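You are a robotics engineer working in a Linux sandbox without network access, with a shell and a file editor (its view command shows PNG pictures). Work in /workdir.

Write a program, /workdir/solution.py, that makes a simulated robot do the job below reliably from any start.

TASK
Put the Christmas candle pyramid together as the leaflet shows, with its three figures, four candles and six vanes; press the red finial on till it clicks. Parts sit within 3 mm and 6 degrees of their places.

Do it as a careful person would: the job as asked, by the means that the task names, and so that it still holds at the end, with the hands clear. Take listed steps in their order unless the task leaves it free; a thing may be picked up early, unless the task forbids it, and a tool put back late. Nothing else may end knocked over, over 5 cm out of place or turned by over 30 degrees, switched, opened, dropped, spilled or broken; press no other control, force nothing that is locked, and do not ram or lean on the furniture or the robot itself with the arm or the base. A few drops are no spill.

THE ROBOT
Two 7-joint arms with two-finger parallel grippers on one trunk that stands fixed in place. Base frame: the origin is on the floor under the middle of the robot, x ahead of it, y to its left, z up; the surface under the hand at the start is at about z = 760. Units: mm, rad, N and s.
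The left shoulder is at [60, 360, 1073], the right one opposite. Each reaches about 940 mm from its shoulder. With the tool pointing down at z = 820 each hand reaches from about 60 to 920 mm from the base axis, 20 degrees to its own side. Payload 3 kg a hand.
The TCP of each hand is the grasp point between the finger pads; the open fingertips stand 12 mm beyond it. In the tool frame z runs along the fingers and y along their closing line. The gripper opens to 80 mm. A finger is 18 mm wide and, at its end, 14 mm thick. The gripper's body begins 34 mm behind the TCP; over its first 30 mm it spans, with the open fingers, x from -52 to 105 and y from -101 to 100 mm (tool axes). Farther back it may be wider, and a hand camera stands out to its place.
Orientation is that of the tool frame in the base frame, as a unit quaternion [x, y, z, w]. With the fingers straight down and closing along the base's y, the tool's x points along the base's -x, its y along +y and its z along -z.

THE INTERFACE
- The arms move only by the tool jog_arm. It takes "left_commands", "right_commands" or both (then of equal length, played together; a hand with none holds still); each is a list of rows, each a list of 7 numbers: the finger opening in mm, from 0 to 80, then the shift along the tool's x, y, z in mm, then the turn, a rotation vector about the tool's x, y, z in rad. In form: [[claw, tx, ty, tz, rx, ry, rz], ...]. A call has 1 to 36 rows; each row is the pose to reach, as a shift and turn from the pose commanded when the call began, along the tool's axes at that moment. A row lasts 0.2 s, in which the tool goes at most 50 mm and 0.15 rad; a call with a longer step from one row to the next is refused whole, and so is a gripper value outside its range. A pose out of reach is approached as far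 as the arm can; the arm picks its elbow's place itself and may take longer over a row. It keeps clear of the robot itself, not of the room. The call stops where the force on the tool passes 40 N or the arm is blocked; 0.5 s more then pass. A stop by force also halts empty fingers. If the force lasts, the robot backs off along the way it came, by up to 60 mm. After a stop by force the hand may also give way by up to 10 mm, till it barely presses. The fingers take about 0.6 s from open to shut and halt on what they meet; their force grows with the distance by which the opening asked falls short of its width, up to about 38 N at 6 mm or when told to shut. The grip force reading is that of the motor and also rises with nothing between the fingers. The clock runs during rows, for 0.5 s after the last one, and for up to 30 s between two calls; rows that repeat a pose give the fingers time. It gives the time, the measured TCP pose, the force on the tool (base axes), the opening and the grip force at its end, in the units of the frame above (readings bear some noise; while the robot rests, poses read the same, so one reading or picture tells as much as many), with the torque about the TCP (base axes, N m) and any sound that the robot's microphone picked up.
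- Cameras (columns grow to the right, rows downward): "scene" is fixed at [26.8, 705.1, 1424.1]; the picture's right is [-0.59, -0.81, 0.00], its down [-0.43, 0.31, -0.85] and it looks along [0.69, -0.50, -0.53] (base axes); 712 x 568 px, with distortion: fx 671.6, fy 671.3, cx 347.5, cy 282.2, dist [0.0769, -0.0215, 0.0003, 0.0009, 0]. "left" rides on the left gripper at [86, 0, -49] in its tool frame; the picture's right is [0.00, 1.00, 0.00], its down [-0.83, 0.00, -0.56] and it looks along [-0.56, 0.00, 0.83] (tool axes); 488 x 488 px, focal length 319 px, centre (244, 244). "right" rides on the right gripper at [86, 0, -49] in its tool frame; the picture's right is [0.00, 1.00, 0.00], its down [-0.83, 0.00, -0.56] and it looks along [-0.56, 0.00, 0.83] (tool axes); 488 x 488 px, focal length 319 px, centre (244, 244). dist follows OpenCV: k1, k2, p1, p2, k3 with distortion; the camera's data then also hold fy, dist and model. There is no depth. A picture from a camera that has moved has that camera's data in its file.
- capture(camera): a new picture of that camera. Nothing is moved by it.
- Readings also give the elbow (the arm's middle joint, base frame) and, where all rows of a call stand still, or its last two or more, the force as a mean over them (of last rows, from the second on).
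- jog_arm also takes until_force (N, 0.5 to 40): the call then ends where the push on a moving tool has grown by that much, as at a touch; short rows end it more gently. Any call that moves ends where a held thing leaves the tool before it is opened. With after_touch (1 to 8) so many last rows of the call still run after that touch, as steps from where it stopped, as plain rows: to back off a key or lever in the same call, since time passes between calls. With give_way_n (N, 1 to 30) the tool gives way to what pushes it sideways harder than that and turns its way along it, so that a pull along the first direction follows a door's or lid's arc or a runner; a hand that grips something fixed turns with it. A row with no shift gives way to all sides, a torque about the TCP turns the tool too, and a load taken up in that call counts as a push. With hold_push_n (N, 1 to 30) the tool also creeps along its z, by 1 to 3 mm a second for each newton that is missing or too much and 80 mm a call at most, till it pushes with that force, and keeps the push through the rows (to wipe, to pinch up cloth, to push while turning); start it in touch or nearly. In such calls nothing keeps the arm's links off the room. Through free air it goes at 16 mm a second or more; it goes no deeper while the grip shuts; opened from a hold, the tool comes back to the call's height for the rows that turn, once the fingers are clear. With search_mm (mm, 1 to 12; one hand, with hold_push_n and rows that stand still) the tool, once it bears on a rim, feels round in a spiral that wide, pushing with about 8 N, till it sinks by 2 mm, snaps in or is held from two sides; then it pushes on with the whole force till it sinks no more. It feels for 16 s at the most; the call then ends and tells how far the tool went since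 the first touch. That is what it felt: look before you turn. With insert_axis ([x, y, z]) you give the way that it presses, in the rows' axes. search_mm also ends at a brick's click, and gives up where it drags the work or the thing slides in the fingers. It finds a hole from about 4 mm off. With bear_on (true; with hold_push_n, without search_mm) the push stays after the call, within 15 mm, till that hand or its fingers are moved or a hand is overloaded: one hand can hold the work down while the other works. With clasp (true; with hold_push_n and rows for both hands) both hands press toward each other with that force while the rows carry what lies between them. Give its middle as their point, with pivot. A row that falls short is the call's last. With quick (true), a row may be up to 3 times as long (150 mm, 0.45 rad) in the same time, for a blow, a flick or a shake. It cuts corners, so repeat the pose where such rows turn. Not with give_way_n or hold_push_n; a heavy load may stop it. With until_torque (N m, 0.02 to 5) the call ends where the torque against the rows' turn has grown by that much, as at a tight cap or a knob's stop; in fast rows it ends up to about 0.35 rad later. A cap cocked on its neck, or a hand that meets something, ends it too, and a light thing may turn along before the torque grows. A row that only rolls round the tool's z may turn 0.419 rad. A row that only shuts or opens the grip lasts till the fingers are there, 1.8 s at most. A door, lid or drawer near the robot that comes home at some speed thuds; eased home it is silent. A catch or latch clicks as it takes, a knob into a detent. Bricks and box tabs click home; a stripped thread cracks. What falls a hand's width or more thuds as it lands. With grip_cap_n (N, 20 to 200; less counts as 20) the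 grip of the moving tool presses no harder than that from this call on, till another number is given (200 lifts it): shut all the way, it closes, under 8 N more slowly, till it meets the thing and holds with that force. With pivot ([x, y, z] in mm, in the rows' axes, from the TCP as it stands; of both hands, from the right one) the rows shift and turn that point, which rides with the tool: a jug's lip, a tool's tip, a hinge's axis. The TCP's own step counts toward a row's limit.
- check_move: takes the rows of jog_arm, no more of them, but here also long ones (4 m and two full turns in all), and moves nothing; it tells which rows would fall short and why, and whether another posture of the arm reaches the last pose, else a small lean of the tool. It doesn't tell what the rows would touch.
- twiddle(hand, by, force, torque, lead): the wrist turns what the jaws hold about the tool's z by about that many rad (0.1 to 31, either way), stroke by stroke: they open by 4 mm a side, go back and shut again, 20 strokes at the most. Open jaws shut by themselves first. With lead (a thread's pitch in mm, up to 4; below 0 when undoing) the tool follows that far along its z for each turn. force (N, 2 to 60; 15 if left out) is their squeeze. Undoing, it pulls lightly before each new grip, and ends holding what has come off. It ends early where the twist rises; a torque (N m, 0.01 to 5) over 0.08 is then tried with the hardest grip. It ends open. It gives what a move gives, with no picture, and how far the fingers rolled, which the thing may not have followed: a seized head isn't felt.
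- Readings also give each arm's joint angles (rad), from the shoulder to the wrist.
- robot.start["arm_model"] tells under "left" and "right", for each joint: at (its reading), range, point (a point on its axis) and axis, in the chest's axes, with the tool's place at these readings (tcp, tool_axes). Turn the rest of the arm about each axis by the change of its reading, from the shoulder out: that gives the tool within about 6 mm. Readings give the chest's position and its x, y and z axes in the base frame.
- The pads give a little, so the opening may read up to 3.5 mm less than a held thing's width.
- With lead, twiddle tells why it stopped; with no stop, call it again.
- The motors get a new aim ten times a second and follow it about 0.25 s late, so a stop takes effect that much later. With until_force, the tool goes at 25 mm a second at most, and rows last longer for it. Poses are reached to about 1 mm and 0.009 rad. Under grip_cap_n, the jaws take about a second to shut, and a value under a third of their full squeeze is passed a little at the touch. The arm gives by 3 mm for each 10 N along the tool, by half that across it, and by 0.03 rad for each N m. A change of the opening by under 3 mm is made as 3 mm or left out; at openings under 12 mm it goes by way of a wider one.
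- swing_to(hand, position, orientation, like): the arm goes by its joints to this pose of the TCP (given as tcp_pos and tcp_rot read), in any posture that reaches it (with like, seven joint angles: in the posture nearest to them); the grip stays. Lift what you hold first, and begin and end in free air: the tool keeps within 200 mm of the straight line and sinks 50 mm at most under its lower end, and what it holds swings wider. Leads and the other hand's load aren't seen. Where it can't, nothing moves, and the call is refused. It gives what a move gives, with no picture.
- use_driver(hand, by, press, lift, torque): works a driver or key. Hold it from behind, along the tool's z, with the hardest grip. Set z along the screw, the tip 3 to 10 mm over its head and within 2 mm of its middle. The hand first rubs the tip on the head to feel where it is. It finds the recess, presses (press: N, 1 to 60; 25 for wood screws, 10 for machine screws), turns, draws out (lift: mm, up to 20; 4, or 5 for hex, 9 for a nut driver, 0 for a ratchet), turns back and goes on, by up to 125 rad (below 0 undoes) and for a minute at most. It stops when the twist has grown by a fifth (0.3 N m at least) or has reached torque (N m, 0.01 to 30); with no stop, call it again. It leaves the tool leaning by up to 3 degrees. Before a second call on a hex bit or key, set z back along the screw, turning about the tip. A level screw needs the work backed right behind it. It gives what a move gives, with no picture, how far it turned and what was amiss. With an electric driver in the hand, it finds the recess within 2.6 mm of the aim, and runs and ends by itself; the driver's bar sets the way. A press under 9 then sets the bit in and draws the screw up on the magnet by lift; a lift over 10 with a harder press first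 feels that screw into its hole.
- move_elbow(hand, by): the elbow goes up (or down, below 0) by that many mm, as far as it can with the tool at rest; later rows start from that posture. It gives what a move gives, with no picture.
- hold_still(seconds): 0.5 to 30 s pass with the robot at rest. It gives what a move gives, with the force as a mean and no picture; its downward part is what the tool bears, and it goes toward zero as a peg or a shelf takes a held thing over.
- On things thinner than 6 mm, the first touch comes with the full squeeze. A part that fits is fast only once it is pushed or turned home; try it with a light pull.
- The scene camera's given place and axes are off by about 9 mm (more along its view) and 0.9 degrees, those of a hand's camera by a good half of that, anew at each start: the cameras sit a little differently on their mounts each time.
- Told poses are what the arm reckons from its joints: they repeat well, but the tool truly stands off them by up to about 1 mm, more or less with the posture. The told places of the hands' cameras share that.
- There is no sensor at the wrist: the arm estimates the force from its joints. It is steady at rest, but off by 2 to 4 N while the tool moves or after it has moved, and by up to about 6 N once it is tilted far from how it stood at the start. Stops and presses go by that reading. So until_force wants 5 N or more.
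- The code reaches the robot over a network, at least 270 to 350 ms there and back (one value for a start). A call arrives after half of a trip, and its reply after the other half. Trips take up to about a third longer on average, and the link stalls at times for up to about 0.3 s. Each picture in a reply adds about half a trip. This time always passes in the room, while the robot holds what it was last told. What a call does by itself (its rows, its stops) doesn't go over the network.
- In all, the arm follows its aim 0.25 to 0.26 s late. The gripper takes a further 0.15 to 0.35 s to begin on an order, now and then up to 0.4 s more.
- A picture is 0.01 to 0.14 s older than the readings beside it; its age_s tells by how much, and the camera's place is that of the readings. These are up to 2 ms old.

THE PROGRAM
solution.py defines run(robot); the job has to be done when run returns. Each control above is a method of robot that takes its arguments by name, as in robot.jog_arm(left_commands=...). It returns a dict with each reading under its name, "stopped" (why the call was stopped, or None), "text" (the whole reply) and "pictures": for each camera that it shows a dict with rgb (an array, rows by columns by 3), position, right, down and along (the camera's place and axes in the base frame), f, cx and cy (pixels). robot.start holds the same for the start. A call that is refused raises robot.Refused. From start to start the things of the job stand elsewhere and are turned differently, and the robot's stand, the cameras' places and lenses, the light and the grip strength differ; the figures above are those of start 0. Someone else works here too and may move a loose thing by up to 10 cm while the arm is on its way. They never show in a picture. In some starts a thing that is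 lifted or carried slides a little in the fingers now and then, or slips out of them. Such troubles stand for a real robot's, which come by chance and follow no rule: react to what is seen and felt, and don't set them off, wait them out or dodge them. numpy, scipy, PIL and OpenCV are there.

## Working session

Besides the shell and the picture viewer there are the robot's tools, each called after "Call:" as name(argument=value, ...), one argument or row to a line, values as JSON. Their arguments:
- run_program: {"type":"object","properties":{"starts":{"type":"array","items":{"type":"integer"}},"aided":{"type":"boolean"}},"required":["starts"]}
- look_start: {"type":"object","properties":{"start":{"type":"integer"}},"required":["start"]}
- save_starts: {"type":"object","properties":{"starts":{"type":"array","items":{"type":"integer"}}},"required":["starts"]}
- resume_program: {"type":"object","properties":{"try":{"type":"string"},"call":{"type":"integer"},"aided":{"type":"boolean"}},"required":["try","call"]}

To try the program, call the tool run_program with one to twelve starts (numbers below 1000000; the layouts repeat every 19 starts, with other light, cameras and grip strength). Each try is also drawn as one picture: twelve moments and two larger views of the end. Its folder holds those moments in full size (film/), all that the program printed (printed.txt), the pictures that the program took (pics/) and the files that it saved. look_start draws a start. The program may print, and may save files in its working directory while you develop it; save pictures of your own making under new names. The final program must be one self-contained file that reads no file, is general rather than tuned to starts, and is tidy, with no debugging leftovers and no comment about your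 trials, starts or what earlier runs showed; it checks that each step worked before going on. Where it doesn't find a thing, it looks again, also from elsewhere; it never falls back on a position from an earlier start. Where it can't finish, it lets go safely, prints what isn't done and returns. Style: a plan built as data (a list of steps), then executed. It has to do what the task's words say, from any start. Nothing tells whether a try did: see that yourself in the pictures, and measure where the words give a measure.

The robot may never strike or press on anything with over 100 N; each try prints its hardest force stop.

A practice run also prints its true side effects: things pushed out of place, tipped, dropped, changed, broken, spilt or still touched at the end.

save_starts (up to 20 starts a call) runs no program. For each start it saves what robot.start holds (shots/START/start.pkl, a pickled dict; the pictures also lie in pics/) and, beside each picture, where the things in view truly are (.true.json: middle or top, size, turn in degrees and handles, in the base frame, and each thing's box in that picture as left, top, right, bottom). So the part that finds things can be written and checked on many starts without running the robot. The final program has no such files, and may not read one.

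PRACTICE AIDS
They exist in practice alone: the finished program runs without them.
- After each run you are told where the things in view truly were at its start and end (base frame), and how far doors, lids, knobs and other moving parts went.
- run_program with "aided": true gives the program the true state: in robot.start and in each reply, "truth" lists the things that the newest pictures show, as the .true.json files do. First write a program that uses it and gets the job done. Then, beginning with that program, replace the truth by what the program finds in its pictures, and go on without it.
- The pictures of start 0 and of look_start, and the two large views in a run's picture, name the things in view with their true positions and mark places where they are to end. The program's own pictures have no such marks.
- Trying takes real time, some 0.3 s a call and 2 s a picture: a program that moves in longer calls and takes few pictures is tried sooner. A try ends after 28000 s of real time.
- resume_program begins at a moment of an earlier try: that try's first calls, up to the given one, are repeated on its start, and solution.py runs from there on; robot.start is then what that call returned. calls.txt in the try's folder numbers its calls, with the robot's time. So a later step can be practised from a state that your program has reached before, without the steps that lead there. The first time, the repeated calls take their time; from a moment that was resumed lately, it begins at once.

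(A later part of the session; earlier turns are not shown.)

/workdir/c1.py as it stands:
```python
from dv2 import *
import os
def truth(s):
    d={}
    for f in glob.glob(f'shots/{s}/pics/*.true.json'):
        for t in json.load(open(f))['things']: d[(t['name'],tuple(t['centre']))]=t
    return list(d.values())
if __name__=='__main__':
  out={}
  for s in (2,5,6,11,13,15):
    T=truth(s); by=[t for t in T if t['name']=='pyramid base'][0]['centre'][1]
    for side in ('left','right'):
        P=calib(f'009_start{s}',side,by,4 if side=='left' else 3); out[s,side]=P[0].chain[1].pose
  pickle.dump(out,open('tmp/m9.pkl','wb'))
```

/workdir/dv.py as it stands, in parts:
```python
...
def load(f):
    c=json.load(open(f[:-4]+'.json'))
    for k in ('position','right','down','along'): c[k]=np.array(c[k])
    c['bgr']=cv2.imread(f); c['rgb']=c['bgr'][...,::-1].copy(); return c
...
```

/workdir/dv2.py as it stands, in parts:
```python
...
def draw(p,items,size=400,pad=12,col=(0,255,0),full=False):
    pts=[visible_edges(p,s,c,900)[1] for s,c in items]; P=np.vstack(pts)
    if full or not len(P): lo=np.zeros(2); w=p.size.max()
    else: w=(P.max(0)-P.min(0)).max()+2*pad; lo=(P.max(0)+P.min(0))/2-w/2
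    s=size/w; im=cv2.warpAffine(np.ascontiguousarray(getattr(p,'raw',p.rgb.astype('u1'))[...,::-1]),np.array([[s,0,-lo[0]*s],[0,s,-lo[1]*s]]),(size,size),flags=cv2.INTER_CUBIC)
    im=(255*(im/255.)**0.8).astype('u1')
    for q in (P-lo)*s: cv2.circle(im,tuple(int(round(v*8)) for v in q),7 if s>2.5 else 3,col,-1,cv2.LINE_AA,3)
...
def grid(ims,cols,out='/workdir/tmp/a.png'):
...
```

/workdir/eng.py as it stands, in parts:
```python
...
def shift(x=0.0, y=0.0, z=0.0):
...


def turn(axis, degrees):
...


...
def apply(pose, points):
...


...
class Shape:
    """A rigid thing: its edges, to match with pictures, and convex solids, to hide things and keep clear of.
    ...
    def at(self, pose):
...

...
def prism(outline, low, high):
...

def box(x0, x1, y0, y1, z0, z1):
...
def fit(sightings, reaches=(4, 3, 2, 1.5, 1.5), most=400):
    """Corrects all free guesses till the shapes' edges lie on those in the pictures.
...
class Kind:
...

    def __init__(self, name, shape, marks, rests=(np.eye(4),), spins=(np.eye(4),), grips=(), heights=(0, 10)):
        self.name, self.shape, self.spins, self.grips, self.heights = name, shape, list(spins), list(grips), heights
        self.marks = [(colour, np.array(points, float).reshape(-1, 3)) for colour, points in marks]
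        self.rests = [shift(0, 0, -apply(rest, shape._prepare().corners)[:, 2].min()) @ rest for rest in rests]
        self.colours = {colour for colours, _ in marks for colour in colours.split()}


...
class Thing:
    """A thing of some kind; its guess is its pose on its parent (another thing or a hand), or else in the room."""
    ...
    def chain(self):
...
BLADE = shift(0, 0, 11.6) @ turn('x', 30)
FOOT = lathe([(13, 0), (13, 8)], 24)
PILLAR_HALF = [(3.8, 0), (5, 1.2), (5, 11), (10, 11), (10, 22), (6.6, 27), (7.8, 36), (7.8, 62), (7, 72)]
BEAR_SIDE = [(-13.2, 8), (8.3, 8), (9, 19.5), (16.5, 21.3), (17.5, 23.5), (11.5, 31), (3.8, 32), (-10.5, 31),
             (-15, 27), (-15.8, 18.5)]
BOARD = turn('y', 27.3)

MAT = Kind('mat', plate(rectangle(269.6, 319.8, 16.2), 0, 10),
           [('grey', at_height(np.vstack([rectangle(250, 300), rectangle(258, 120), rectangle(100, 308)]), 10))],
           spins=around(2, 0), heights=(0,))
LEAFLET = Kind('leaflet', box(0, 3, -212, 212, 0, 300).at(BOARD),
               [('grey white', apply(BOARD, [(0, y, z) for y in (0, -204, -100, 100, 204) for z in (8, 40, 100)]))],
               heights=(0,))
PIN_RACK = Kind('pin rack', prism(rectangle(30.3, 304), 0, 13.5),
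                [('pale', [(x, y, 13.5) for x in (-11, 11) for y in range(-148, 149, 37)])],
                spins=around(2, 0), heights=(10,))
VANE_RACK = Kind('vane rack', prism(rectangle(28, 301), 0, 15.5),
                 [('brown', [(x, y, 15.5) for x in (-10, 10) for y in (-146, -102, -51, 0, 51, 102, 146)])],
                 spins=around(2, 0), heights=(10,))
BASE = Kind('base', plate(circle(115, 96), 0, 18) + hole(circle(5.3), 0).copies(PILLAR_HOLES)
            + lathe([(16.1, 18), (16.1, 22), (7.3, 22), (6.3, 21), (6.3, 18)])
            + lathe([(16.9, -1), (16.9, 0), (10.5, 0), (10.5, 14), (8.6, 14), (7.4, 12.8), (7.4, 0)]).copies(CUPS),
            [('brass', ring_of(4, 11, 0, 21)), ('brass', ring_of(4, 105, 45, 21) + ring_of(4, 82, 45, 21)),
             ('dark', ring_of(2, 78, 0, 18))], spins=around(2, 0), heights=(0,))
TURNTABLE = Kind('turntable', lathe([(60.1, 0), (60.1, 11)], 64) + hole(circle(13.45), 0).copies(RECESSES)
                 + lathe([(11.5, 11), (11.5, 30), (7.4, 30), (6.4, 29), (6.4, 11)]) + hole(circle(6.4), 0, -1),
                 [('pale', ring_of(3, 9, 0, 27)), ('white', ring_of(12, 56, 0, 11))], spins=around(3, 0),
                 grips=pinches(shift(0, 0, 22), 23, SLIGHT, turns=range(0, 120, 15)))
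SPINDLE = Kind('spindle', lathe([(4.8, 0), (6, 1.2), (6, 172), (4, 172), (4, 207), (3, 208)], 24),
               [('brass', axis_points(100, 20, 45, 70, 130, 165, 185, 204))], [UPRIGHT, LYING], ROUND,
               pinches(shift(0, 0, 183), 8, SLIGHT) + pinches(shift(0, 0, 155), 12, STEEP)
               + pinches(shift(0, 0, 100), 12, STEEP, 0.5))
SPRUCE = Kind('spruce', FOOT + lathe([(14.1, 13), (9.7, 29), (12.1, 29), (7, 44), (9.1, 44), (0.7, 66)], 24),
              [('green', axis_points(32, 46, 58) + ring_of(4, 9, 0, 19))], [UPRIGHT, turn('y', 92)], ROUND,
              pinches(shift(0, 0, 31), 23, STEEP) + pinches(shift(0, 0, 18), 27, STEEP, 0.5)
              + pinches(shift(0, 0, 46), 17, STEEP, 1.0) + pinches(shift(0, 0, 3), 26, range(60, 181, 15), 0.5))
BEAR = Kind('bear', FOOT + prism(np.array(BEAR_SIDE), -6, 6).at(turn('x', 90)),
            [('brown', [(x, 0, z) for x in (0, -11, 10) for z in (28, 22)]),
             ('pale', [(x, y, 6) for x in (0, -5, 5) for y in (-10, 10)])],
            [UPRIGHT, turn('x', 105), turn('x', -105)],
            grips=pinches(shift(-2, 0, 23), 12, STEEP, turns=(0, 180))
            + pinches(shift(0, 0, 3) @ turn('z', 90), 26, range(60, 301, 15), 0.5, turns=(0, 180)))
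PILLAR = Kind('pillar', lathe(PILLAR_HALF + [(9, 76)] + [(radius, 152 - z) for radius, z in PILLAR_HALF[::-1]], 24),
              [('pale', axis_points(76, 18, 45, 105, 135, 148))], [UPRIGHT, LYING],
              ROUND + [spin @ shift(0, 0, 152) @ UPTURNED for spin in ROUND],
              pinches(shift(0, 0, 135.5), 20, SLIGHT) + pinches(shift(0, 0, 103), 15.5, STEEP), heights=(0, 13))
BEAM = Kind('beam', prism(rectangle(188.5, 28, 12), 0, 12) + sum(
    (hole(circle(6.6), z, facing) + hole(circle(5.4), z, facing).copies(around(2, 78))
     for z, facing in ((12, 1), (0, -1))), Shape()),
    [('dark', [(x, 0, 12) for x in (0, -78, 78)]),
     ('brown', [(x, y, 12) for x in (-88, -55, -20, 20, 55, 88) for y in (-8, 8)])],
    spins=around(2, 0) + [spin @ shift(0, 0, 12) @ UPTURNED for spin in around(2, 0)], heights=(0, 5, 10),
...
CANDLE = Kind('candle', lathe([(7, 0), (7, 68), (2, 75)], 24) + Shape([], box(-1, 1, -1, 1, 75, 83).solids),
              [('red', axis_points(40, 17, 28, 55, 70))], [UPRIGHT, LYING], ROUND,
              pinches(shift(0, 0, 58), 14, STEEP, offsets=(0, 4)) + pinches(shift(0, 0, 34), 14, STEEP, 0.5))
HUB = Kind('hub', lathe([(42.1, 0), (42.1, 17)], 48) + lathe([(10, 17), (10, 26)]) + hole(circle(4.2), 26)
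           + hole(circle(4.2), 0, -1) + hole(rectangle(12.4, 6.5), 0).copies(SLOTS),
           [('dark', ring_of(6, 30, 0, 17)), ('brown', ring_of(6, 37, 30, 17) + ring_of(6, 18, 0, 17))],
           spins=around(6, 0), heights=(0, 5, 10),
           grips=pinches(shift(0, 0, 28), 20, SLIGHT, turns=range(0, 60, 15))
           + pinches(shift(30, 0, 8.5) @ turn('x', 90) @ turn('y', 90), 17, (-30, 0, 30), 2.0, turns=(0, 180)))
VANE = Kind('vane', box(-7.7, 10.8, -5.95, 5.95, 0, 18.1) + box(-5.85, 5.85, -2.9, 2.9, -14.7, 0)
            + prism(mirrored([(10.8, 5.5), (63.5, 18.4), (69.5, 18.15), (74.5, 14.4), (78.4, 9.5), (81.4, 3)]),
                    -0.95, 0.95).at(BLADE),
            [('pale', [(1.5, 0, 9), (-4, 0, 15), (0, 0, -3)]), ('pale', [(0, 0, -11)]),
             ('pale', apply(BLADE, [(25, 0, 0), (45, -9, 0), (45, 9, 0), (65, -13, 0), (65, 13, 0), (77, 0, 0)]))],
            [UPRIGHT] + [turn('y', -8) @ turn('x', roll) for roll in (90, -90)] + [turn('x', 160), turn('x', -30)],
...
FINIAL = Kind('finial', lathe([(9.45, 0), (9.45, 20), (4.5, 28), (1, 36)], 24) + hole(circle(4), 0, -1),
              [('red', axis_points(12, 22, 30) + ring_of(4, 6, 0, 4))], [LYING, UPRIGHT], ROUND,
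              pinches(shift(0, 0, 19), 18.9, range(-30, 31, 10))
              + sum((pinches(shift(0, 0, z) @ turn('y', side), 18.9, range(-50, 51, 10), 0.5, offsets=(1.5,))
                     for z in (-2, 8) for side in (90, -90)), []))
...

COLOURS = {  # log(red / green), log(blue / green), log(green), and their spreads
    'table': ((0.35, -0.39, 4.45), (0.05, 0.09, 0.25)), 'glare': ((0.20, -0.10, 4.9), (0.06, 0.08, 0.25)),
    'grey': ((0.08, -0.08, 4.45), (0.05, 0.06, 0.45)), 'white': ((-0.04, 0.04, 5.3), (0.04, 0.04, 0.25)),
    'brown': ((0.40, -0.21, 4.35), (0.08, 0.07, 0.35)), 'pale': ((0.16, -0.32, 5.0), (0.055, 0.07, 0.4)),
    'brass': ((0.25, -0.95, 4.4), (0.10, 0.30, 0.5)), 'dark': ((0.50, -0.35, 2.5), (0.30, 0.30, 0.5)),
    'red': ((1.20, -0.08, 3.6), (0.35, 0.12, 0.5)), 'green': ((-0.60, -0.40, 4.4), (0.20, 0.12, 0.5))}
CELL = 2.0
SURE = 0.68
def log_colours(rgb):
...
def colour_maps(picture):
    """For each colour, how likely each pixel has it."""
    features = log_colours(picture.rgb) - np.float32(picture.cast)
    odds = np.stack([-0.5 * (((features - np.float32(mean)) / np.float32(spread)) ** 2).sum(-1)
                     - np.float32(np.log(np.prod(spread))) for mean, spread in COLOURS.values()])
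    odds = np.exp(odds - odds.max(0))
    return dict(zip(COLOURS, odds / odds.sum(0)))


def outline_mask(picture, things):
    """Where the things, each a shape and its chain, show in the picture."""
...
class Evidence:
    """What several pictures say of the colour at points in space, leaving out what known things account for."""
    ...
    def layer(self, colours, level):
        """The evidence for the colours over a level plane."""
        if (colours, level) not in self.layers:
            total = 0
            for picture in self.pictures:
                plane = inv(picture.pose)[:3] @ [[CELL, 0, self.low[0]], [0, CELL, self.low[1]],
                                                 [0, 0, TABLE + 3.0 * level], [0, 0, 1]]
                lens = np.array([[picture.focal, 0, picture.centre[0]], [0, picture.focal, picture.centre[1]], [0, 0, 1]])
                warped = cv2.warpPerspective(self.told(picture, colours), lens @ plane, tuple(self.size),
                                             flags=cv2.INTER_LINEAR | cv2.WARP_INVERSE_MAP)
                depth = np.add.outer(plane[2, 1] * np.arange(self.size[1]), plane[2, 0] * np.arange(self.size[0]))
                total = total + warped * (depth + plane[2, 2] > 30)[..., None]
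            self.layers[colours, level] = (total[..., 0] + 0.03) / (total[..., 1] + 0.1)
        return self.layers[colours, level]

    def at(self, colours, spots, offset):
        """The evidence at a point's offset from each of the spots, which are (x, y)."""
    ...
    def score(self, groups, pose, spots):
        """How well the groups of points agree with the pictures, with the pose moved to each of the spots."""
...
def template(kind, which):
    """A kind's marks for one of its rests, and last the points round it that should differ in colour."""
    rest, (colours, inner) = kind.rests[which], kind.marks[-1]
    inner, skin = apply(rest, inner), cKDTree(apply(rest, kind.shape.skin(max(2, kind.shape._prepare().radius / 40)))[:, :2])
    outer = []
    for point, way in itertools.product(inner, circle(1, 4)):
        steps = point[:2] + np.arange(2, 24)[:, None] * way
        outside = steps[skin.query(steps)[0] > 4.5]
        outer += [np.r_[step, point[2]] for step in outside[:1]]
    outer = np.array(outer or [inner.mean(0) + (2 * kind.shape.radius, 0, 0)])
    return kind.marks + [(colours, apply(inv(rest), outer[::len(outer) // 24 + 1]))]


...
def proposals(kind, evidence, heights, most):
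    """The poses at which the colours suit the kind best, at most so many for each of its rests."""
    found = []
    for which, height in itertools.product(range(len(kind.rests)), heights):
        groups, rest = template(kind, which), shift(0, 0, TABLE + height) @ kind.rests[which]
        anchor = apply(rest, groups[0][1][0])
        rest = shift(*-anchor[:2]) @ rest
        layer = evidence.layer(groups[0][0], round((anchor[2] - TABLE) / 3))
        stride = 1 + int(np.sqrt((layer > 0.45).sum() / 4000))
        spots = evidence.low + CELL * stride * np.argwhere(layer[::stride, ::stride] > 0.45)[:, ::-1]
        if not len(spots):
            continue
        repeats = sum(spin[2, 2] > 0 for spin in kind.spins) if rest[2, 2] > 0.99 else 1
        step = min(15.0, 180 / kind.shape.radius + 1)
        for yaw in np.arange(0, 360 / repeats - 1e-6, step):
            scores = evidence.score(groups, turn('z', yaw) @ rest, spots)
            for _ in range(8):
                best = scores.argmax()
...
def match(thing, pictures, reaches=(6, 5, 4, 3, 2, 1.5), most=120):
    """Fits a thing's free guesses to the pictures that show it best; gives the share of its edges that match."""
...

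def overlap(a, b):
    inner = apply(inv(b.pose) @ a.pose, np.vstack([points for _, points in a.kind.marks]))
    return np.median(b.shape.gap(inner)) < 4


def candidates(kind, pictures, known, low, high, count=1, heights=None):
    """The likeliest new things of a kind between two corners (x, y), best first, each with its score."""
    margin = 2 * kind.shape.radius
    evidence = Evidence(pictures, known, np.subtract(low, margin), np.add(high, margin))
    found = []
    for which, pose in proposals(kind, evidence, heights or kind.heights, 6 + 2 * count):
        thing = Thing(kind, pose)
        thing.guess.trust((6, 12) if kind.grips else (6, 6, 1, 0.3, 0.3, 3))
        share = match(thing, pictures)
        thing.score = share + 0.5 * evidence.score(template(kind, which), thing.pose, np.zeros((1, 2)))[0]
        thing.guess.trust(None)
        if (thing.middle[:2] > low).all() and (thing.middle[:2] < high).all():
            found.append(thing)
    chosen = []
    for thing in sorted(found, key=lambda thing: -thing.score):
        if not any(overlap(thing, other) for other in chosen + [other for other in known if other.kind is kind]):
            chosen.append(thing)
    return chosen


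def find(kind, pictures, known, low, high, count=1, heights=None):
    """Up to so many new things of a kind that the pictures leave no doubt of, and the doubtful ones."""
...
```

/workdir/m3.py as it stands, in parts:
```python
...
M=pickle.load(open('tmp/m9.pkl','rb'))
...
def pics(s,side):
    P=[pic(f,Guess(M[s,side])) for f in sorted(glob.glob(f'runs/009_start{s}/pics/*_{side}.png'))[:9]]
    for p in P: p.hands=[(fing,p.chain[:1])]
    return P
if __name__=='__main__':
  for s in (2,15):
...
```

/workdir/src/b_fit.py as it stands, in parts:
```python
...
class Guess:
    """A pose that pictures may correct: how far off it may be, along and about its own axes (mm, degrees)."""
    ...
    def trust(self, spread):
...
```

View /workdir/tmp/a.png

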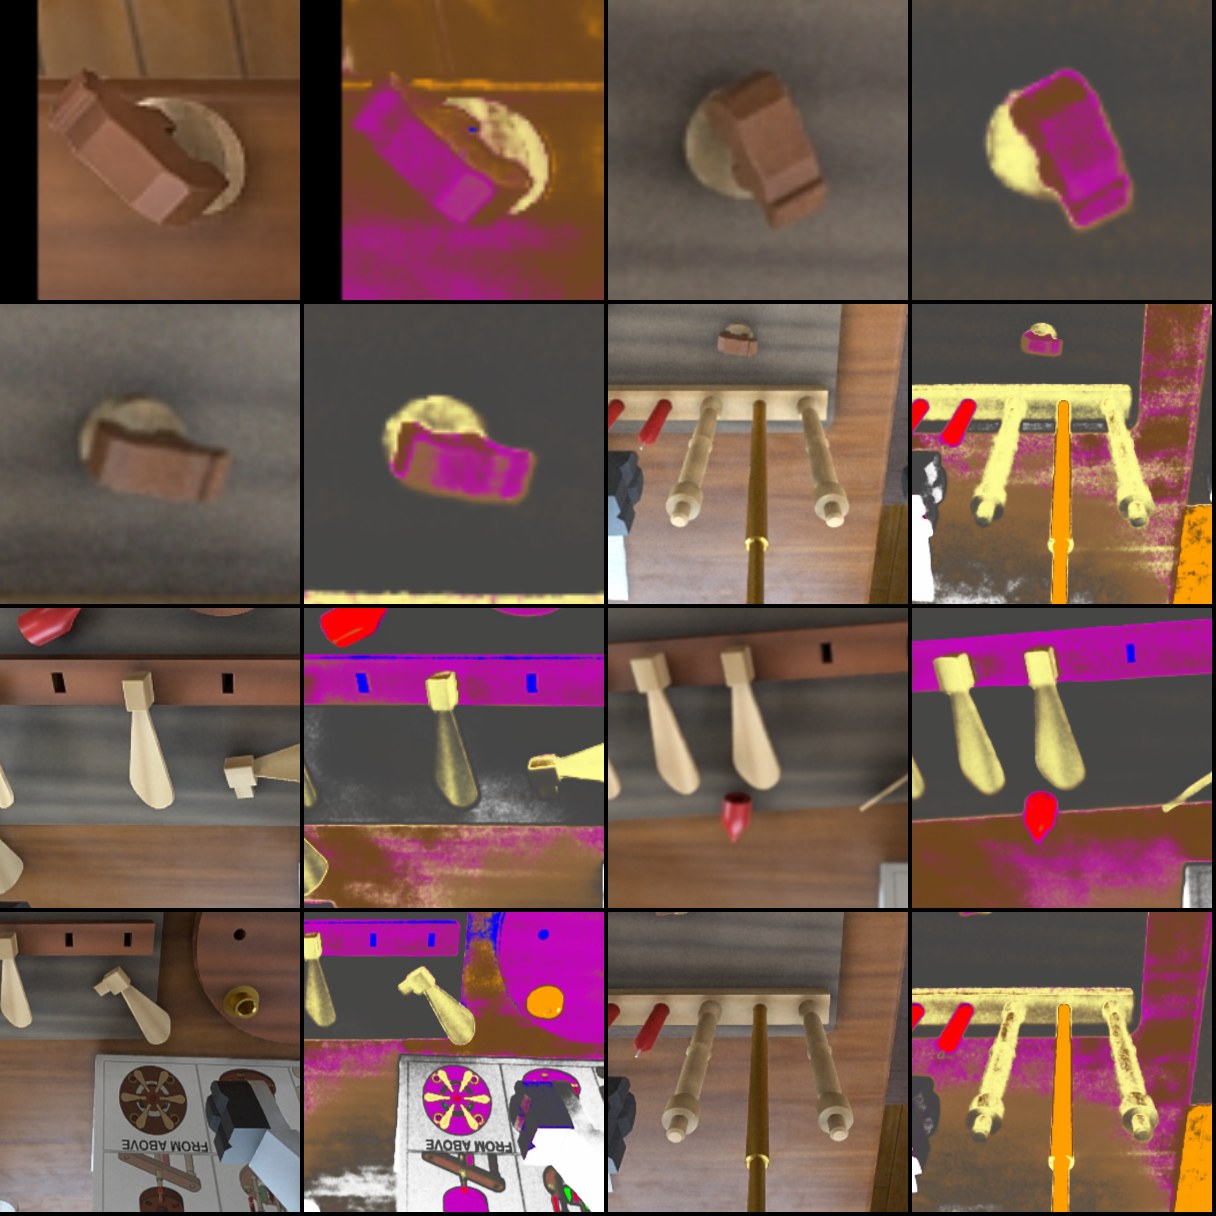

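```bash
cd /workdir; cat > c5.py <<'E'
from m3 import *
data={}
rng=np.random.default_rng(0)
for s in (2,5,6,11,13,15):
    T=truth(s); by=[t for t in T if t['name']=='pyramid base'][0]['centre'][1]
    for side in ('left','right'):
        PP=pics(s,side); P=PP[5:] if side=='left' else PP[4:]
        for p in P: p.chain[0].trust(None)
        lo,hi=((540,by-50),(960,by+520)) if side=='left' else ((540,by-560),(1100,by+130)); known=[Thing(BASE,shift(770,by,760)@turn('z',-90))]; known[0].score=1
        for kind,n in ([(MAT,1),(PIN_RACK,1),(TURNTABLE,1),(SPINDLE,1),(PILLAR,2),(CANDLE,4),(SPRUCE,2),(BEAR,1)] if side=='left' else [(MAT,1),(VANE_RACK,1),(HUB,1),(BEAM,1),(VANE,6),(FINIAL,1)]):
            known+=find(kind,P,known,lo,hi,n)[0]
        for p in PP:
            F=log_colours(p.rgb); ref=np.median(np.vstack([F[450:460,15:25].reshape(-1,3),F[450:460,463:473].reshape(-1,3)]),0); F[...,:2]-=ref[:2]-[-.07,.08]
            masks=[outline_mask(p,[(t.shape,t.chain)]) for t in known]; hand=cv2.dilate(outline_mask(p,p.hands),np.ones((25,25))); hand[400:]=1
            def add(n,m,er=5):
                m=(cv2.erode(m.astype('u1'),np.ones((er,er)))>0)&(hand==0); X=F[m]
                if len(X): data.setdefault(n,[]).append(X[rng.choice(len(X),min(len(X),300),replace=False)])
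            for t,m in zip(known,masks):
                n={'mat':'grey','pin rack':'pale','turntable':'white','spindle':'brass','pillar':'pale','candle':'red','spruce':'green','vane rack':'brown','hub':'brown','beam':'brown','vane':'pale','finial':'red','base':'brown'}.get(t.kind.name)
                if n and (t.score>.85 or t.kind is PILLAR):
                    big=t.kind in (MAT,BASE,PIN_RACK,VANE_RACK)
                    add(n,(m>0)&~np.any([k>0 for o,k in zip(known,masks) if o is not t and (big or o.kind not in(MAT,BASE,PIN_RACK,VANE_RACK))],0),7)
            tab=outline_mask(p,[(box(548,612,by-520,by+500,759,760)+box(890,1000,by-370,by-215,759,760)+box(890,1000,by+300,by+480,759,760)+box(560,860,by-620,by-500,759,760)+box(560,900,by+470,by+510,759,760),[Guess(np.eye(4))])])
            add('table',(tab>0)&~np.any(masks,0),9)
pickle.dump({k:np.vstack(v) for k,v in data.items()},open('tmp/col.pkl','wb'))
E
python c5.py; cat > c6.py <<'E'
import pickle,numpy as np
np.set_printoptions(precision=2,suppress=True)
D=pickle.load(open('tmp/col.pkl','rb'))
def gmm(X,k):
    q=np.argsort(X[:,2]); m=np.array([np.median(X[c],0) for c in np.array_split(q,k)]); s=np.tile([.06,.08,.3],(k,1)); w=np.ones(k)/k
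    for it in range(60):
        L=w*np.exp(-.5*(((X[:,None]-m)/s)**2).sum(2))/s.prod(1)/15.7; R=L/(L.sum(1,keepdims=True)+0.1)
        w=R.mean(0); m=(R.T@X)/R.sum(0)[:,None]; s=np.sqrt((R[...,None]*(X[:,None]-m)**2).sum(0)/R.sum(0)[:,None]+np.array([.02,.02,.08])**2)
    return w,m,s
for n,X in D.items():
    for w,m,s in zip(*gmm(X,{'pale':4,'table':4,'grey':2,'brown':3,'red':2}.get(n,1))): print(n,len(X),'%.2f'%w,m,s)
E
python c6.py
cat > m4.py <<'E'
from m3 import *
S=[];ims=[]
for s in (2,5):
    T=truth(s); b=[t for t in T if 'bear' in t['name']][0]
    P=[pic(f,Guess(M[s,'left'])) for f in sorted(glob.glob(f'runs/009_start{s}/pics/*_left.png'))[9:]]
    if s==5: P=P[:5]
    for p in P: p.hands=[(fing,p.chain[:1])]
    G=Guess(shift(*b['centre'][:2],b['foot_top_z'][0])@turn('z',b['yaw']),(2,2,.3,.1,.1,3)); print(fit([(p,BEAR.shape,[G]) for p in P],(6,4,3,2,2))[0]); S+=[(p,[G]) for p in P]
pts=[(-13.2,8),(8.3,8),(9,19.5),(11.5,21.3),(16.5,21.3),(17.5,23.5),(13.5,27.3),(11.5,31.3),(10,29.6),(3.8,32),(-10.5,31),(-15,27),(-15.8,18.5)]
Q={'w':6.};[Q.update({'x%d'%i:p[0],'z%d'%i:p[1]}) for i,p in enumerate(pts)]
def bear(Q): return FOOT+prism(np.array([(Q['x%d'%i],Q['z%d'%i]) for i in range(len(pts))]),-Q['w'],Q['w']).at(turn('x',90))
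ims=[draw(p,[(BEAR.shape,c)],300) for p,c in S[:10]]
grid(ims,5)
E
python m4.py
```

```text
brown 42615 0.08 [ 0.51 -0.41  3.8 ] [0.05 0.07 0.24]
brown 42615 0.54 [ 0.42 -0.26  4.34] [0.04 0.05 0.18]
brown 42615 0.26 [ 0.33 -0.14  4.47] [0.05 0.05 0.18]
grey 32400 0.75 [ 0.09 -0.08  4.44] [0.03 0.03 0.22]
grey 32400 0.21 [ 0.04 -0.03  4.63] [0.03 0.03 0.18]
white 12540 0.94 [-0.03  0.03  5.33] [0.03 0.03 0.22]
brass 4898 0.86 [ 0.36 -1.17  4.2 ] [0.04 0.19 0.16]
pale 51671 0.08 [ 0.25 -0.4   4.37] [0.04 0.04 0.15]
pale 51671 0.20 [ 0.21 -0.34  4.61] [0.03 0.04 0.16]
pale 51671 0.26 [ 0.16 -0.27  5.  ] [0.03 0.03 0.17]
pale 51671 0.45 [ 0.13 -0.21  5.24] [0.03 0.04 0.13]
red 34079 0.60 [ 1.32 -0.09  3.47] [0.08 0.07 0.19]
red 34079 0.15 [1.14 0.02 3.95] [0.12 0.05 0.2 ]
green 16854 0.86 [-0.65 -0.41  4.53] [0.06 0.05 0.22]
table 28831 0.16 [ 0.4  -0.47  4.28] [0.03 0.06 0.18]
table 28831 0.42 [ 0.36 -0.38  4.43] [0.03 0.06 0.16]
table 28831 0.26 [ 0.31 -0.27  4.56] [0.03 0.06 0.16]
table 28831 0.11 [ 0.24 -0.16  4.71] [0.04 0.06 0.15]
[0.5  0.55 0.52 0.55 0.51 0.59 0.56]
[0.56 0.18 0.19 0.15 0.21]
```

View /workdir/tmp/a.png

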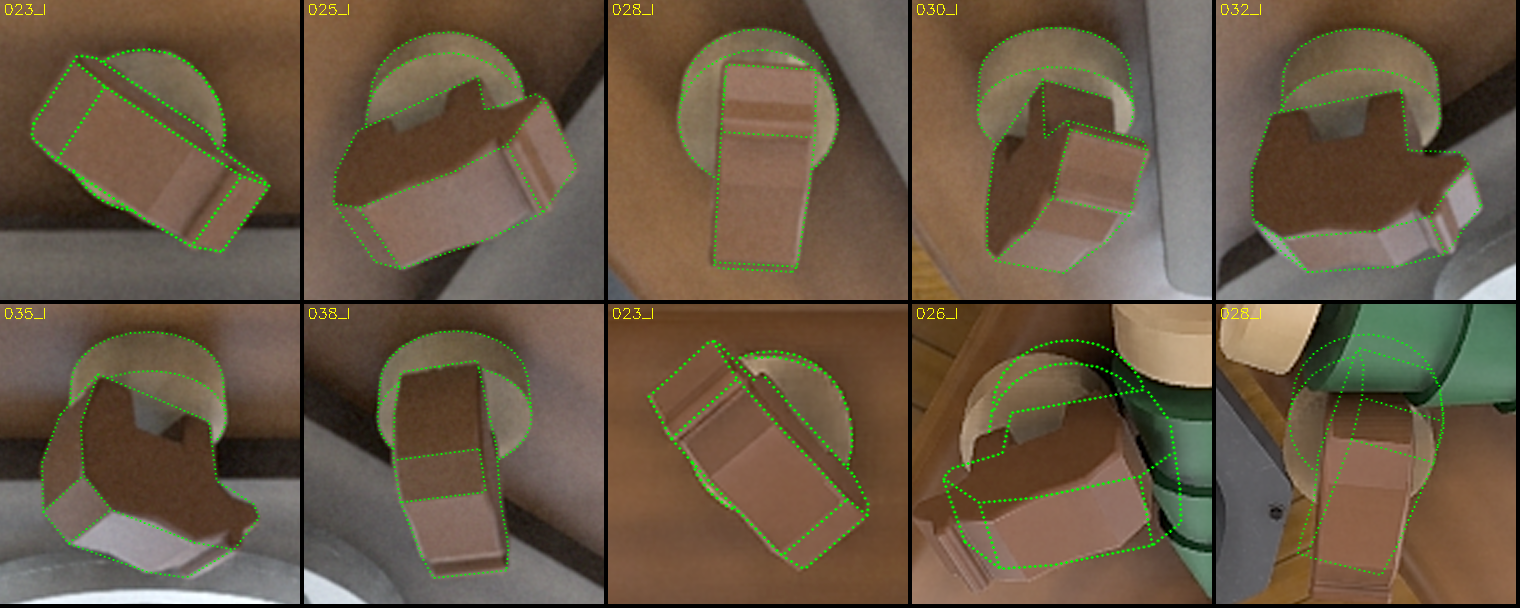

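```bash
cd /workdir; python - <<'E'
s=open('/workdir/src/d_find.py').read()
a=s.index("COLOURS = {"); b=s.index("CELL = 2.0")
s=s[:a]+'''SHADES = [  # the colour; log(red / green), log(blue / green) and log(green); their spreads
    ('table', (0.38, -0.42, 4.35), (0.04, 0.08, 0.25)), ('table', (0.31, -0.27, 4.55), (0.04, 0.07, 0.2)),
    ('table', (0.22, -0.13, 4.8), (0.05, 0.07, 0.2)),
    ('grey', (0.07, -0.06, 4.45), (0.045, 0.045, 0.35)), ('white', (-0.04, 0.04, 5.2), (0.04, 0.04, 0.3)),
    ('brown', (0.48, -0.34, 3.95), (0.06, 0.08, 0.3)), ('brown', (0.41, -0.24, 4.35), (0.05, 0.05, 0.22)),
    ('brown', (0.33, -0.14, 4.47), (0.05, 0.05, 0.2)),
    ('pale', (0.21, -0.35, 4.5), (0.045, 0.06, 0.3)), ('pale', (0.16, -0.27, 5.0), (0.04, 0.05, 0.22)),
    ('pale', (0.12, -0.19, 5.27), (0.04, 0.05, 0.16)),
    ('brass', (0.30, -1.0, 4.3), (0.10, 0.28, 0.45)), ('dark', (0.50, -0.35, 2.5), (0.30, 0.30, 0.5)),
    ('red', (1.15, -0.05, 3.65), (0.32, 0.12, 0.5)), ('green', (-0.60, -0.40, 4.45), (0.18, 0.12, 0.5))]
'''+s[b:]
s=s.replace("for mean, spread in COLOURS.values()])\n    odds = np.exp(odds - odds.max(0))\n    return dict(zip(COLOURS, odds / odds.sum(0)))",
"for _, mean, spread in SHADES])\n    odds = np.exp(odds - odds.max(0))\n    odds /= odds.sum(0)\n    names = np.array([name for name, _, _ in SHADES])\n    return {name: odds[names == name].sum(0) for name in set(names)}")
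s=s.replace('''    rest, (colours, inner) = kind.rests[which], kind.marks[-1]
''','''    rest, (colours, inner) = kind.rests[which], kind.marks[-1]
    if kind.border:
        return kind.marks + [(colours, np.array(kind.border, float))]
''')
a=s.index("def overlap"); b=s.index("def candidates")
s=s[:a]+'''def overlap(a, b):
    return np.linalg.norm(a.middle - b.middle) < min(30, a.shape.radius)


'''+s[b:]
open('/workdir/src/d_find.py','w').write(s)
s=open('/workdir/src/c_parts.py').read()
s=s.replace("grips=(), heights=(0, 10)):","grips=(), heights=(0, 10),\n                 border=()):").replace("        self.colours = {","        self.border = border\n        self.colours = {")
s=s.replace("""apply(BOARD, [(0, y, z) for y in (0, -204, -100, 100, 204) for z in (8, 40, 100)]))],
               heights=(0,))""","""apply(BOARD, [(0, y, 7) for y in (0, -205, -100, 100, 205)]
                                    + [(0, y, z) for y in (-206, 206) for z in (50, 100)]))], heights=(0,),
               border=[(-6, y, 0) for y in (-150, -75, 0, 75, 150)] + [(2, y, 5) for y in (-222, 222)])""")
s=s.replace("""BEAR_SIDE = [(-13.2, 8), (8.3, 8), (9, 19.5), (16.5, 21.3), (17.5, 23.5), (11.5, 31), (3.8, 32), (-10.5, 31),
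             (-15, 27), (-15.8, 18.5)]
""","""BEAR_SIDE = np.array([(-13.2, 8), (-7.5, 8), (-6.3, 15), (2.3, 15), (3.2, 8), (8.3, 8), (9, 19.5), (16.5, 21.3),
                      (17.5, 23.5), (11.5, 31), (3.8, 32), (-10.5, 31), (-15, 27), (-15.8, 18.5)])
BEAR_BODY = Shape(prism(BEAR_SIDE, -6, 6).edges, [prism(BEAR_SIDE[piece], -6, 6).solids[0] for piece in (
    [0, 1, 2, 13], [3, 4, 5, 6], [2, 3, 6, 9, 10, 11, 12, 13], [6, 7, 8, 9])])
""").replace("FOOT + prism(np.array(BEAR_SIDE), -6, 6).at(turn('x', 90))","FOOT + BEAR_BODY.at(turn('x', 90))")
s=s.replace("""[('brown', [(x, 0, z) for x in (0, -11, 10) for z in (28, 22)]),
             ('pale', [(x, y, 6) for x in (0, -5, 5) for y in (-10, 10)])],""","""[('brown', [(x, 0, 29) for x in (0, -10, 9)] + [(14, 0, 24)]),
             ('pale', [(x, y, 6) for x in (0, -5, 5) for y in (-10, 10)])],""")
s=s.replace("""[('pale', [(1.5, 0, 9), (-4, 0, 15), (0, 0, -3)]), ('pale', [(0, 0, -11)]),
             ('pale', apply(BLADE, [(25, 0, 0), (45, -9, 0), (45, 9, 0), (65, -13, 0), (65, 13, 0), (77, 0, 0)]))],""","""[('pale', [(1.5, 0, 12), (-5, 0, 15), (-4, 0, 3), (0, 0, -11)]),
             ('pale', apply(BLADE, [(25, 0, 0), (45, -9, 0), (45, 9, 0), (65, -13, 0), (65, 13, 0), (77, 0, 0)]))],""")
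open('/workdir/src/c_parts.py','w').write(s)
s=open('/workdir/m3.py').read()
s=s.replace("    return P\n","    F=log_colours(P[0].rgb); ref=np.median(np.vstack([F[450:460,15:25].reshape(-1,3),F[450:460,463:473].reshape(-1,3)]),0)\n    for p in P: p.cast=(ref[0]+.07,ref[1]-.08,0)\n    return P\n",1)
open('/workdir/m3.py','w').write(s)
E
cat src/a_geom.py src/b_fit.py src/c_parts.py src/d_find.py > eng.py; python f1.py 2 5 6 11 13 15 | sed 's/([0-9]*s)//g'
```

```text
2 mat 1.09 [0.83]; pin rack 0.93 [0.41]; turntable 1.26; spindle 0.95 [0.38]; pillar 0.70 MISSING [0.47]; candle 0.97 0.95 0.93 0.93 [0.53]; spruce 0.89 0.87; bear  MISSING [0.37]; mat 1.12 [0.63]; leaflet 0.85 [0.49]; vane rack 1.12 [0.94]; base 0.99 [0.32]; hub 1.23; beam 1.16 [0.72]; vane 1.25 1.20 1.19 1.19 1.16 1.13 [0.58]; finial 1.22 [0.22]; 
5 mat 1.14 [0.87]; pin rack 0.97 [0.80]; turntable 1.32; spindle 0.99 [0.39]; pillar 0.79 MISSING [0.61]; candle 1.07 1.07 1.04 1.03 [0.54]; spruce 1.12 0.95 [0.26]; bear  MISSING [0.42]; mat 1.11 [0.61]; leaflet  MISSING [0.49]; vane rack 1.13 [0.93]; base 1.07 [0.34]; hub 1.27 [0.19]; beam 1.04 [0.55]; vane 1.25 1.18 1.18 1.18 1.07 1.06 [0.51]; finial 1.23 [0.58]; 
6 mat 1.12 [0.87]; pin rack 0.94 [0.79]; turntable 1.29; spindle 0.69 [0.46]; pillar 0.82 0.75 [0.38]; candle 1.04 1.03 1.00 1.00 [0.50]; spruce 1.09 0.98 [0.37]; bear 0.86 [0.50]; mat 0.90 [0.73]; leaflet  MISSING [0.49]; vane rack 1.06 [0.84]; base 1.00 [0.31]; hub 1.13 [0.29]; beam 1.06 [0.51]; vane 1.21 1.19 1.17 1.15 1.14 1.14 [0.52]; finial 1.09 [0.55]; 
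11 mat 1.10 [0.83]; pin rack 0.95 [0.40]; turntable 1.29; spindle 0.96 [0.40]; pillar 0.78 0.74 [0.47]; candle 1.01 1.01 1.00 1.00 [0.52]; spruce 0.94 0.93 [0.47]; bear  MISSING [0.44]; mat 0.99 [0.74]; leaflet  MISSING [0.41]; vane rack 1.00 [0.79]; base 0.82 [0.35]; hub 1.07 [0.20]; beam 0.98 [0.53]; vane 1.07 1.04 1.04 1.02 0.97 0.95 [0.56]; finial 0.95 [0.43]; 
13 mat 1.10 [0.83]; pin rack 0.93 [0.81]; turntable 1.20; spindle 0.84 [0.64]; pillar 0.69 MISSING [0.65]; candle 1.00 0.95 0.95 0.93 [0.54]; spruce 1.02 0.87 [0.43]; bear  MISSING [0.42]; mat 1.04 [0.74]; leaflet 0.79 [0.39]; vane rack 1.05 [0.82]; base 0.83 [0.39]; hub 1.02 [0.26]; beam 1.05 [0.55]; vane 1.13 1.07 1.07 1.02 1.01 1.01 [0.46]; finial 1.03 [0.19]; 
15 mat 1.08 [0.82]; pin rack 0.91 [0.75]; turntable 1.25; spindle 0.99 [0.37]; pillar 0.73 0.68 [0.41]; candle 1.04 0.98 0.94 0.93 [0.53]; spruce 1.03 0.88 [0.48]; bear  MISSING [0.52]; mat 1.05 [0.56]; leaflet  MISSING [0.53]; vane rack 1.13 [0.93]; base 0.98 [0.40]; hub 1.25 [0.22]; beam 1.04 [0.56]; vane 1.15 1.13 1.11 1.11 1.08 1.06 [0.49]; finial 1.13 [0.58]; 
```

```bash
cd /workdir; cat > f2.py <<'E'
from m3 import *
ims=[]
for s in (2,5,6,11,13,15):
    T=truth(s); by=[t for t in T if t['name']=='pyramid base'][0]['centre'][1]; P=pics(s,'left')[5:]
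    for p in P: p.chain[0].trust(None)
    E=Evidence(P,[],(500,by),(950,by+550))
    for kind,nm in((BEAR,'bear'),(PILLAR,'pillar')):
        b=[t for t in T if nm in t['name']][0]
        t=Thing(kind,shift(*b['centre'][:2],b['foot_top_z'][0])@turn('z',b['yaw'])); t.guess.trust((2,4)); sh=match(t,P)
        G=template(kind,0); print(s,nm,'share %.2f'%sh,[np.array([E.at(c,np.zeros((1,2)),x)[0] for x in apply(t.pose,X)]).round(1)[:6] for c,X in G],'%.2f'%E.score(G,t.pose,np.zeros((1,2)))[0])
        ims.append(draw(P[2 if kind is PILLAR else 3],[(t.shape,t.chain)],300))
grid(ims,6)
E
python f2.py
```

```text
2 bear share 0.58 [array([0.5, 0.3, 0.5, 0.5], dtype=float32), array([0.7, 0.6, 0.6, 0.5, 0.7, 0.5], dtype=float32), array([0. , 0. , 0.3, 0. , 0. , 0. ], dtype=float32)] 0.50
2 pillar share 0.54 [array([0.9, 0.9, 0.9, 0.9, 0.9, 0.9], dtype=float32), array([0. , 0. , 1. , 0.7, 0. , 0. ], dtype=float32)] 0.79
5 bear share 0.63 [array([0.4, 0.3, 0.4, 0.3], dtype=float32), array([0.5, 0.5, 0.5, 0.4, 0.5, 0.5], dtype=float32), array([0.4, 0. , 0. , 0. , 0. , 0. ], dtype=float32)] 0.35
5 pillar share 0.67 [array([0.9, 0.9, 0.9, 0.9, 0.8, 0.9], dtype=float32), array([0.1, 0. , 1. , 0.6, 0. , 0. ], dtype=float32)] 0.78
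6 bear share 0.61 [array([0.6, 0.5, 0.7, 0.7], dtype=float32), array([0. , 0.8, 0. , 0.7, 0.1, 0.7], dtype=float32), array([0., 0., 0., 0., 0., 0.], dtype=float32)] 0.49
6 pillar share 0.53 [array([0.9, 0.9, 0.9, 0.9, 0.9, 0.9], dtype=float32), array([0. , 0. , 0.9, 0.7, 0. , 0. ], dtype=float32)] 0.79
11 bear share 0.61 [array([0.7, 0.6, 0.5, 0.6], dtype=float32), array([0.5, 0.4, 0.5, 0.4, 0.4, 0.4], dtype=float32), array([0., 0., 0., 0., 0., 0.], dtype=float32)] 0.51
11 pillar share 0.61 [array([0.9, 1. , 0.9, 0.9, 0.9, 0.9], dtype=float32), array([0. , 0. , 0.9, 0.6, 0. , 0. ], dtype=float32)] 0.81
13 bear share 0.61 [array([0.3, 0.2, 0.5, 0.5], dtype=float32), array([0. , 0.9, 0. , 0.7, 0. , 0.8], dtype=float32), array([0., 0., 0., 0., 0., 0.], dtype=float32)] 0.39
13 pillar share 0.52 [array([1. , 0.9, 0.9, 0.9, 0.5, 0.9], dtype=float32), array([0.1, 0. , 1. , 0.7, 0. , 0. ], dtype=float32)] 0.73
15 bear share 0.62 [array([0.6, 0.5, 0.7, 0.5], dtype=float32), array([0. , 0.8, 0. , 0.6, 0. , 0.8], dtype=float32), array([0., 0., 0., 0., 0., 0.], dtype=float32)] 0.46
15 pillar share 0.53 [array([1. , 1. , 1. , 0.9, 0.9, 0.9], dtype=float32), array([0.1, 0. , 1. , 0.7, 0. , 0.1], dtype=float32)] 0.80
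```

View /workdir/tmp/a.png

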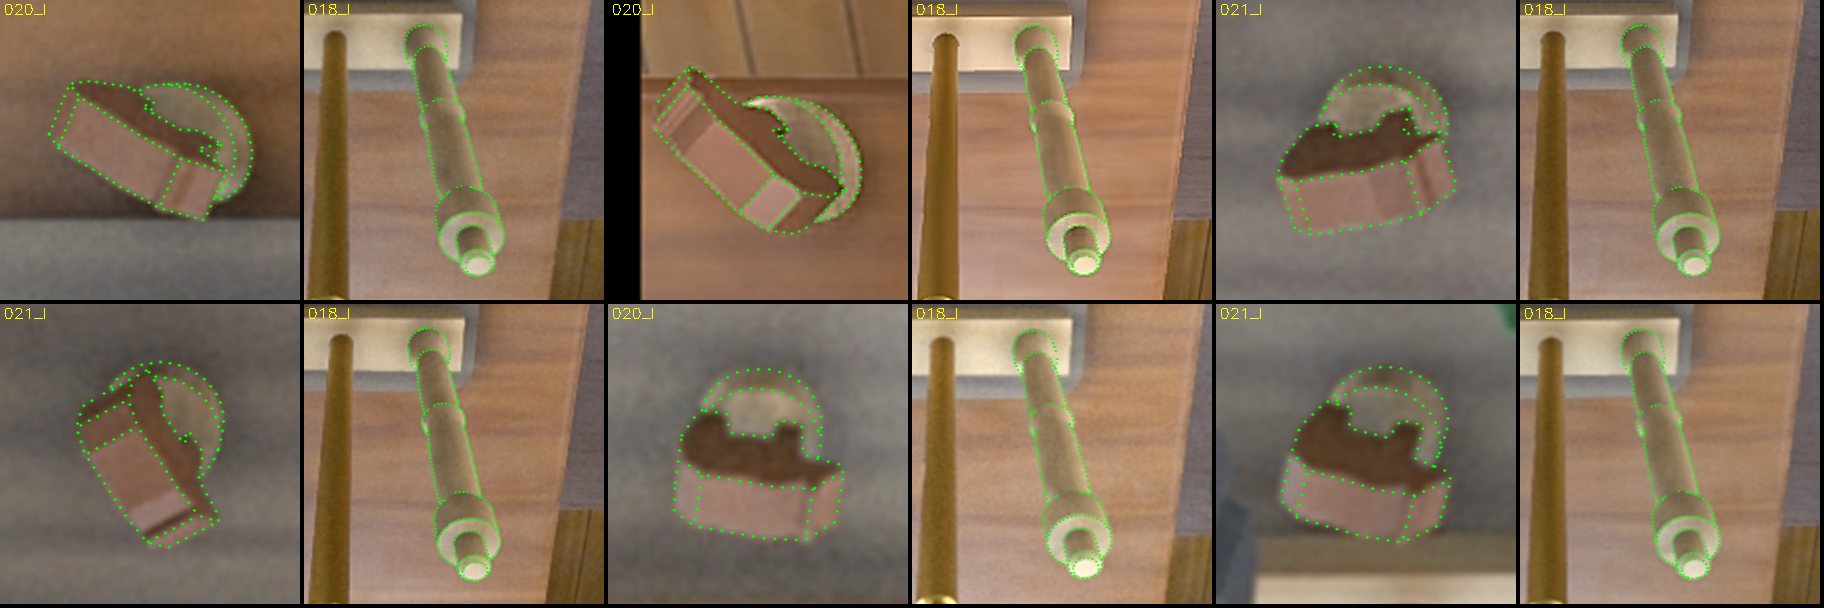

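```bash
cd /workdir; python - <<'E'
s=open('/workdir/src/c_parts.py').read()
s=s.replace("""[('brown', [(x, 0, 29) for x in (0, -10, 9)] + [(14, 0, 24)]),
             ('pale', [(x, y, 6) for x in (0, -5, 5) for y in (-10, 10)])],""","""[('brown', [(x, 0, z) for x, z in ((-3, 22), (-10, 26), (6, 26), (14, 24))]),
             ('brown table', [(x, 0, 29) for x in (0, -10, 9)]),
             ('pale', [(x, y, 6) for x in (0, -5, 5) for y in (-10, 10)]),
             ('pale', [(x, y, 6) for x in (0, -5, 5) for y in (-10, 10)])],""")
open('/workdir/src/c_parts.py','w').write(s)
s=open('/workdir/src/d_find.py').read()
s=s.replace("(total[..., 0] + 0.03) / (total[..., 1] + 0.1)","(total[..., 0] + 0.02) / (total[..., 1] + 0.1)").replace("layer > 0.45","layer > 0.25").replace("stride] > 0.45","stride] > 0.25").replace("/ 4000))","/ 8000))")
open('/workdir/src/d_find.py','w').write(s)
E
cat src/a_geom.py src/b_fit.py src/c_parts.py src/d_find.py > eng.py; cat > f3.py <<'E'
from m3 import *
for s in (2,5,6,13):
    T=truth(s); by=[t for t in T if t['name']=='pyramid base'][0]['centre'][1]; P=pics(s,'left')[5:]
    for p in P: p.chain[0].trust(None)
    lo,hi=(540,by-50),(960,by+520); known=[]
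    for kind,n in ((MAT,1),(PIN_RACK,1),(TURNTABLE,1),(SPINDLE,1),(PILLAR,2),(BEAR,1)):
        if kind in(SPINDLE,PILLAR,BEAR):
            C=candidates(kind,P,known,lo,hi,n); print(s,kind.name,[('%.2f'%c.score,pp(c.pose)) for c in C[:n+1]],[t['centre'] for t in T if kind.name in t['name']])
        known+=find(kind,P,known,lo,hi,n)[0]
        for p in P: p.covers=[(t.shape,t.chain) for t in known]
E
python f3.py
```

```text
2 spindle [('0.93', '[847.25 513.07 766.02] yaw 6.4 tilt 1.4'), ('0.37', '[549.02 316.34 760.78] yaw 5.1 tilt 2.1')] [[848.0, 513.0, 874.0]]
2 pillar [('0.70', '[848.92 468.76 772.87] yaw -4.3 tilt 0.4'), ('0.48', '[861.21 555.15 772.24] yaw -171.7 tilt 93.9'), ('0.45', '[851.84 558.66 765.73] yaw 1.5 tilt 2.7')] [[848.0, 557.0, 849.0], [848.0, 469.0, 849.0]]
2 bear [('0.89', '[598.76 349.73 760.44] yaw 56.3 tilt 0.7'), ('0.44', '[583.98  87.56 784.83] yaw -69.6 tilt 98.7')] [[600.0, 351.0, 776.0]]
5 spindle [('0.99', '[847.94 512.69 769.93] yaw 11.5 tilt 0.1'), ('0.39', '[545.21 316.43 758.59] yaw -0.4 tilt 2.2')] [[848.0, 513.0, 874.0]]
5 pillar [('0.79', '[848.41 468.82 773.05] yaw 5.0 tilt 0.1'), ('0.60', '[849.17 557.74 773.27] yaw -3.3 tilt 1.8'), ('0.32', '[549.14 153.3  761.36] yaw 6.6 tilt 4.3')] [[848.0, 557.0, 849.0], [848.0, 469.0, 849.0]]
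5 bear [('0.88', '[568.91 332.35 762.09] yaw -140.2 tilt 0.8'), ('0.37', '[768.77  95.86 761.35] yaw -30.7 tilt 1.4')] [[568.0, 331.0, 776.0]]
6 spindle [('0.69', '[873.75 413.25 783.86] yaw -3.4 tilt 5.5'), ('0.42', '[547.36 208.2  768.28] yaw -1.4 tilt 2.2')] [[848.0, 413.0, 874.0]]
6 pillar [('0.81', '[848.72 369.44 773.01] yaw 11.9 tilt 0.4'), ('0.74', '[848.82 457.81 772.88] yaw -0.8 tilt 0.4'), ('0.37', '[544.19  41.11 758.54] yaw 6.6 tilt 6.7')] [[848.0, 457.0, 849.0], [848.0, 369.0, 849.0]]
6 bear [('0.90', '[749.07 347.53 771.2 ] yaw 101.9 tilt 0.8'), ('0.54', '[575.88 336.69 775.12] yaw 56.0 tilt 102.9')] [[749.0, 348.0, 786.0]]
13 spindle [('0.95', '[846.75 412.95 764.17] yaw 7.3 tilt 2.1'), ('0.64', '[1048.48  412.85  779.45] yaw -148.2 tilt 89.0')] [[848.0, 413.0, 874.0]]
13 pillar [('0.69', '[849.14 457.61 772.59] yaw 3.2 tilt 0.5'), ('0.64', '[849.08 368.89 772.6 ] yaw 11.7 tilt 0.4'), ('0.41', '[546.    31.85 772.53] yaw 0.6 tilt 6.0')] [[848.0, 457.0, 849.0], [848.0, 369.0, 849.0]]
13 bear [('0.88', '[785.62 394.27 770.68] yaw 81.3 tilt 1.3'), ('0.45', '[701.92  70.59 785.64] yaw -113.9 tilt 111.3')] [[785.0, 395.0, 786.0]]
```

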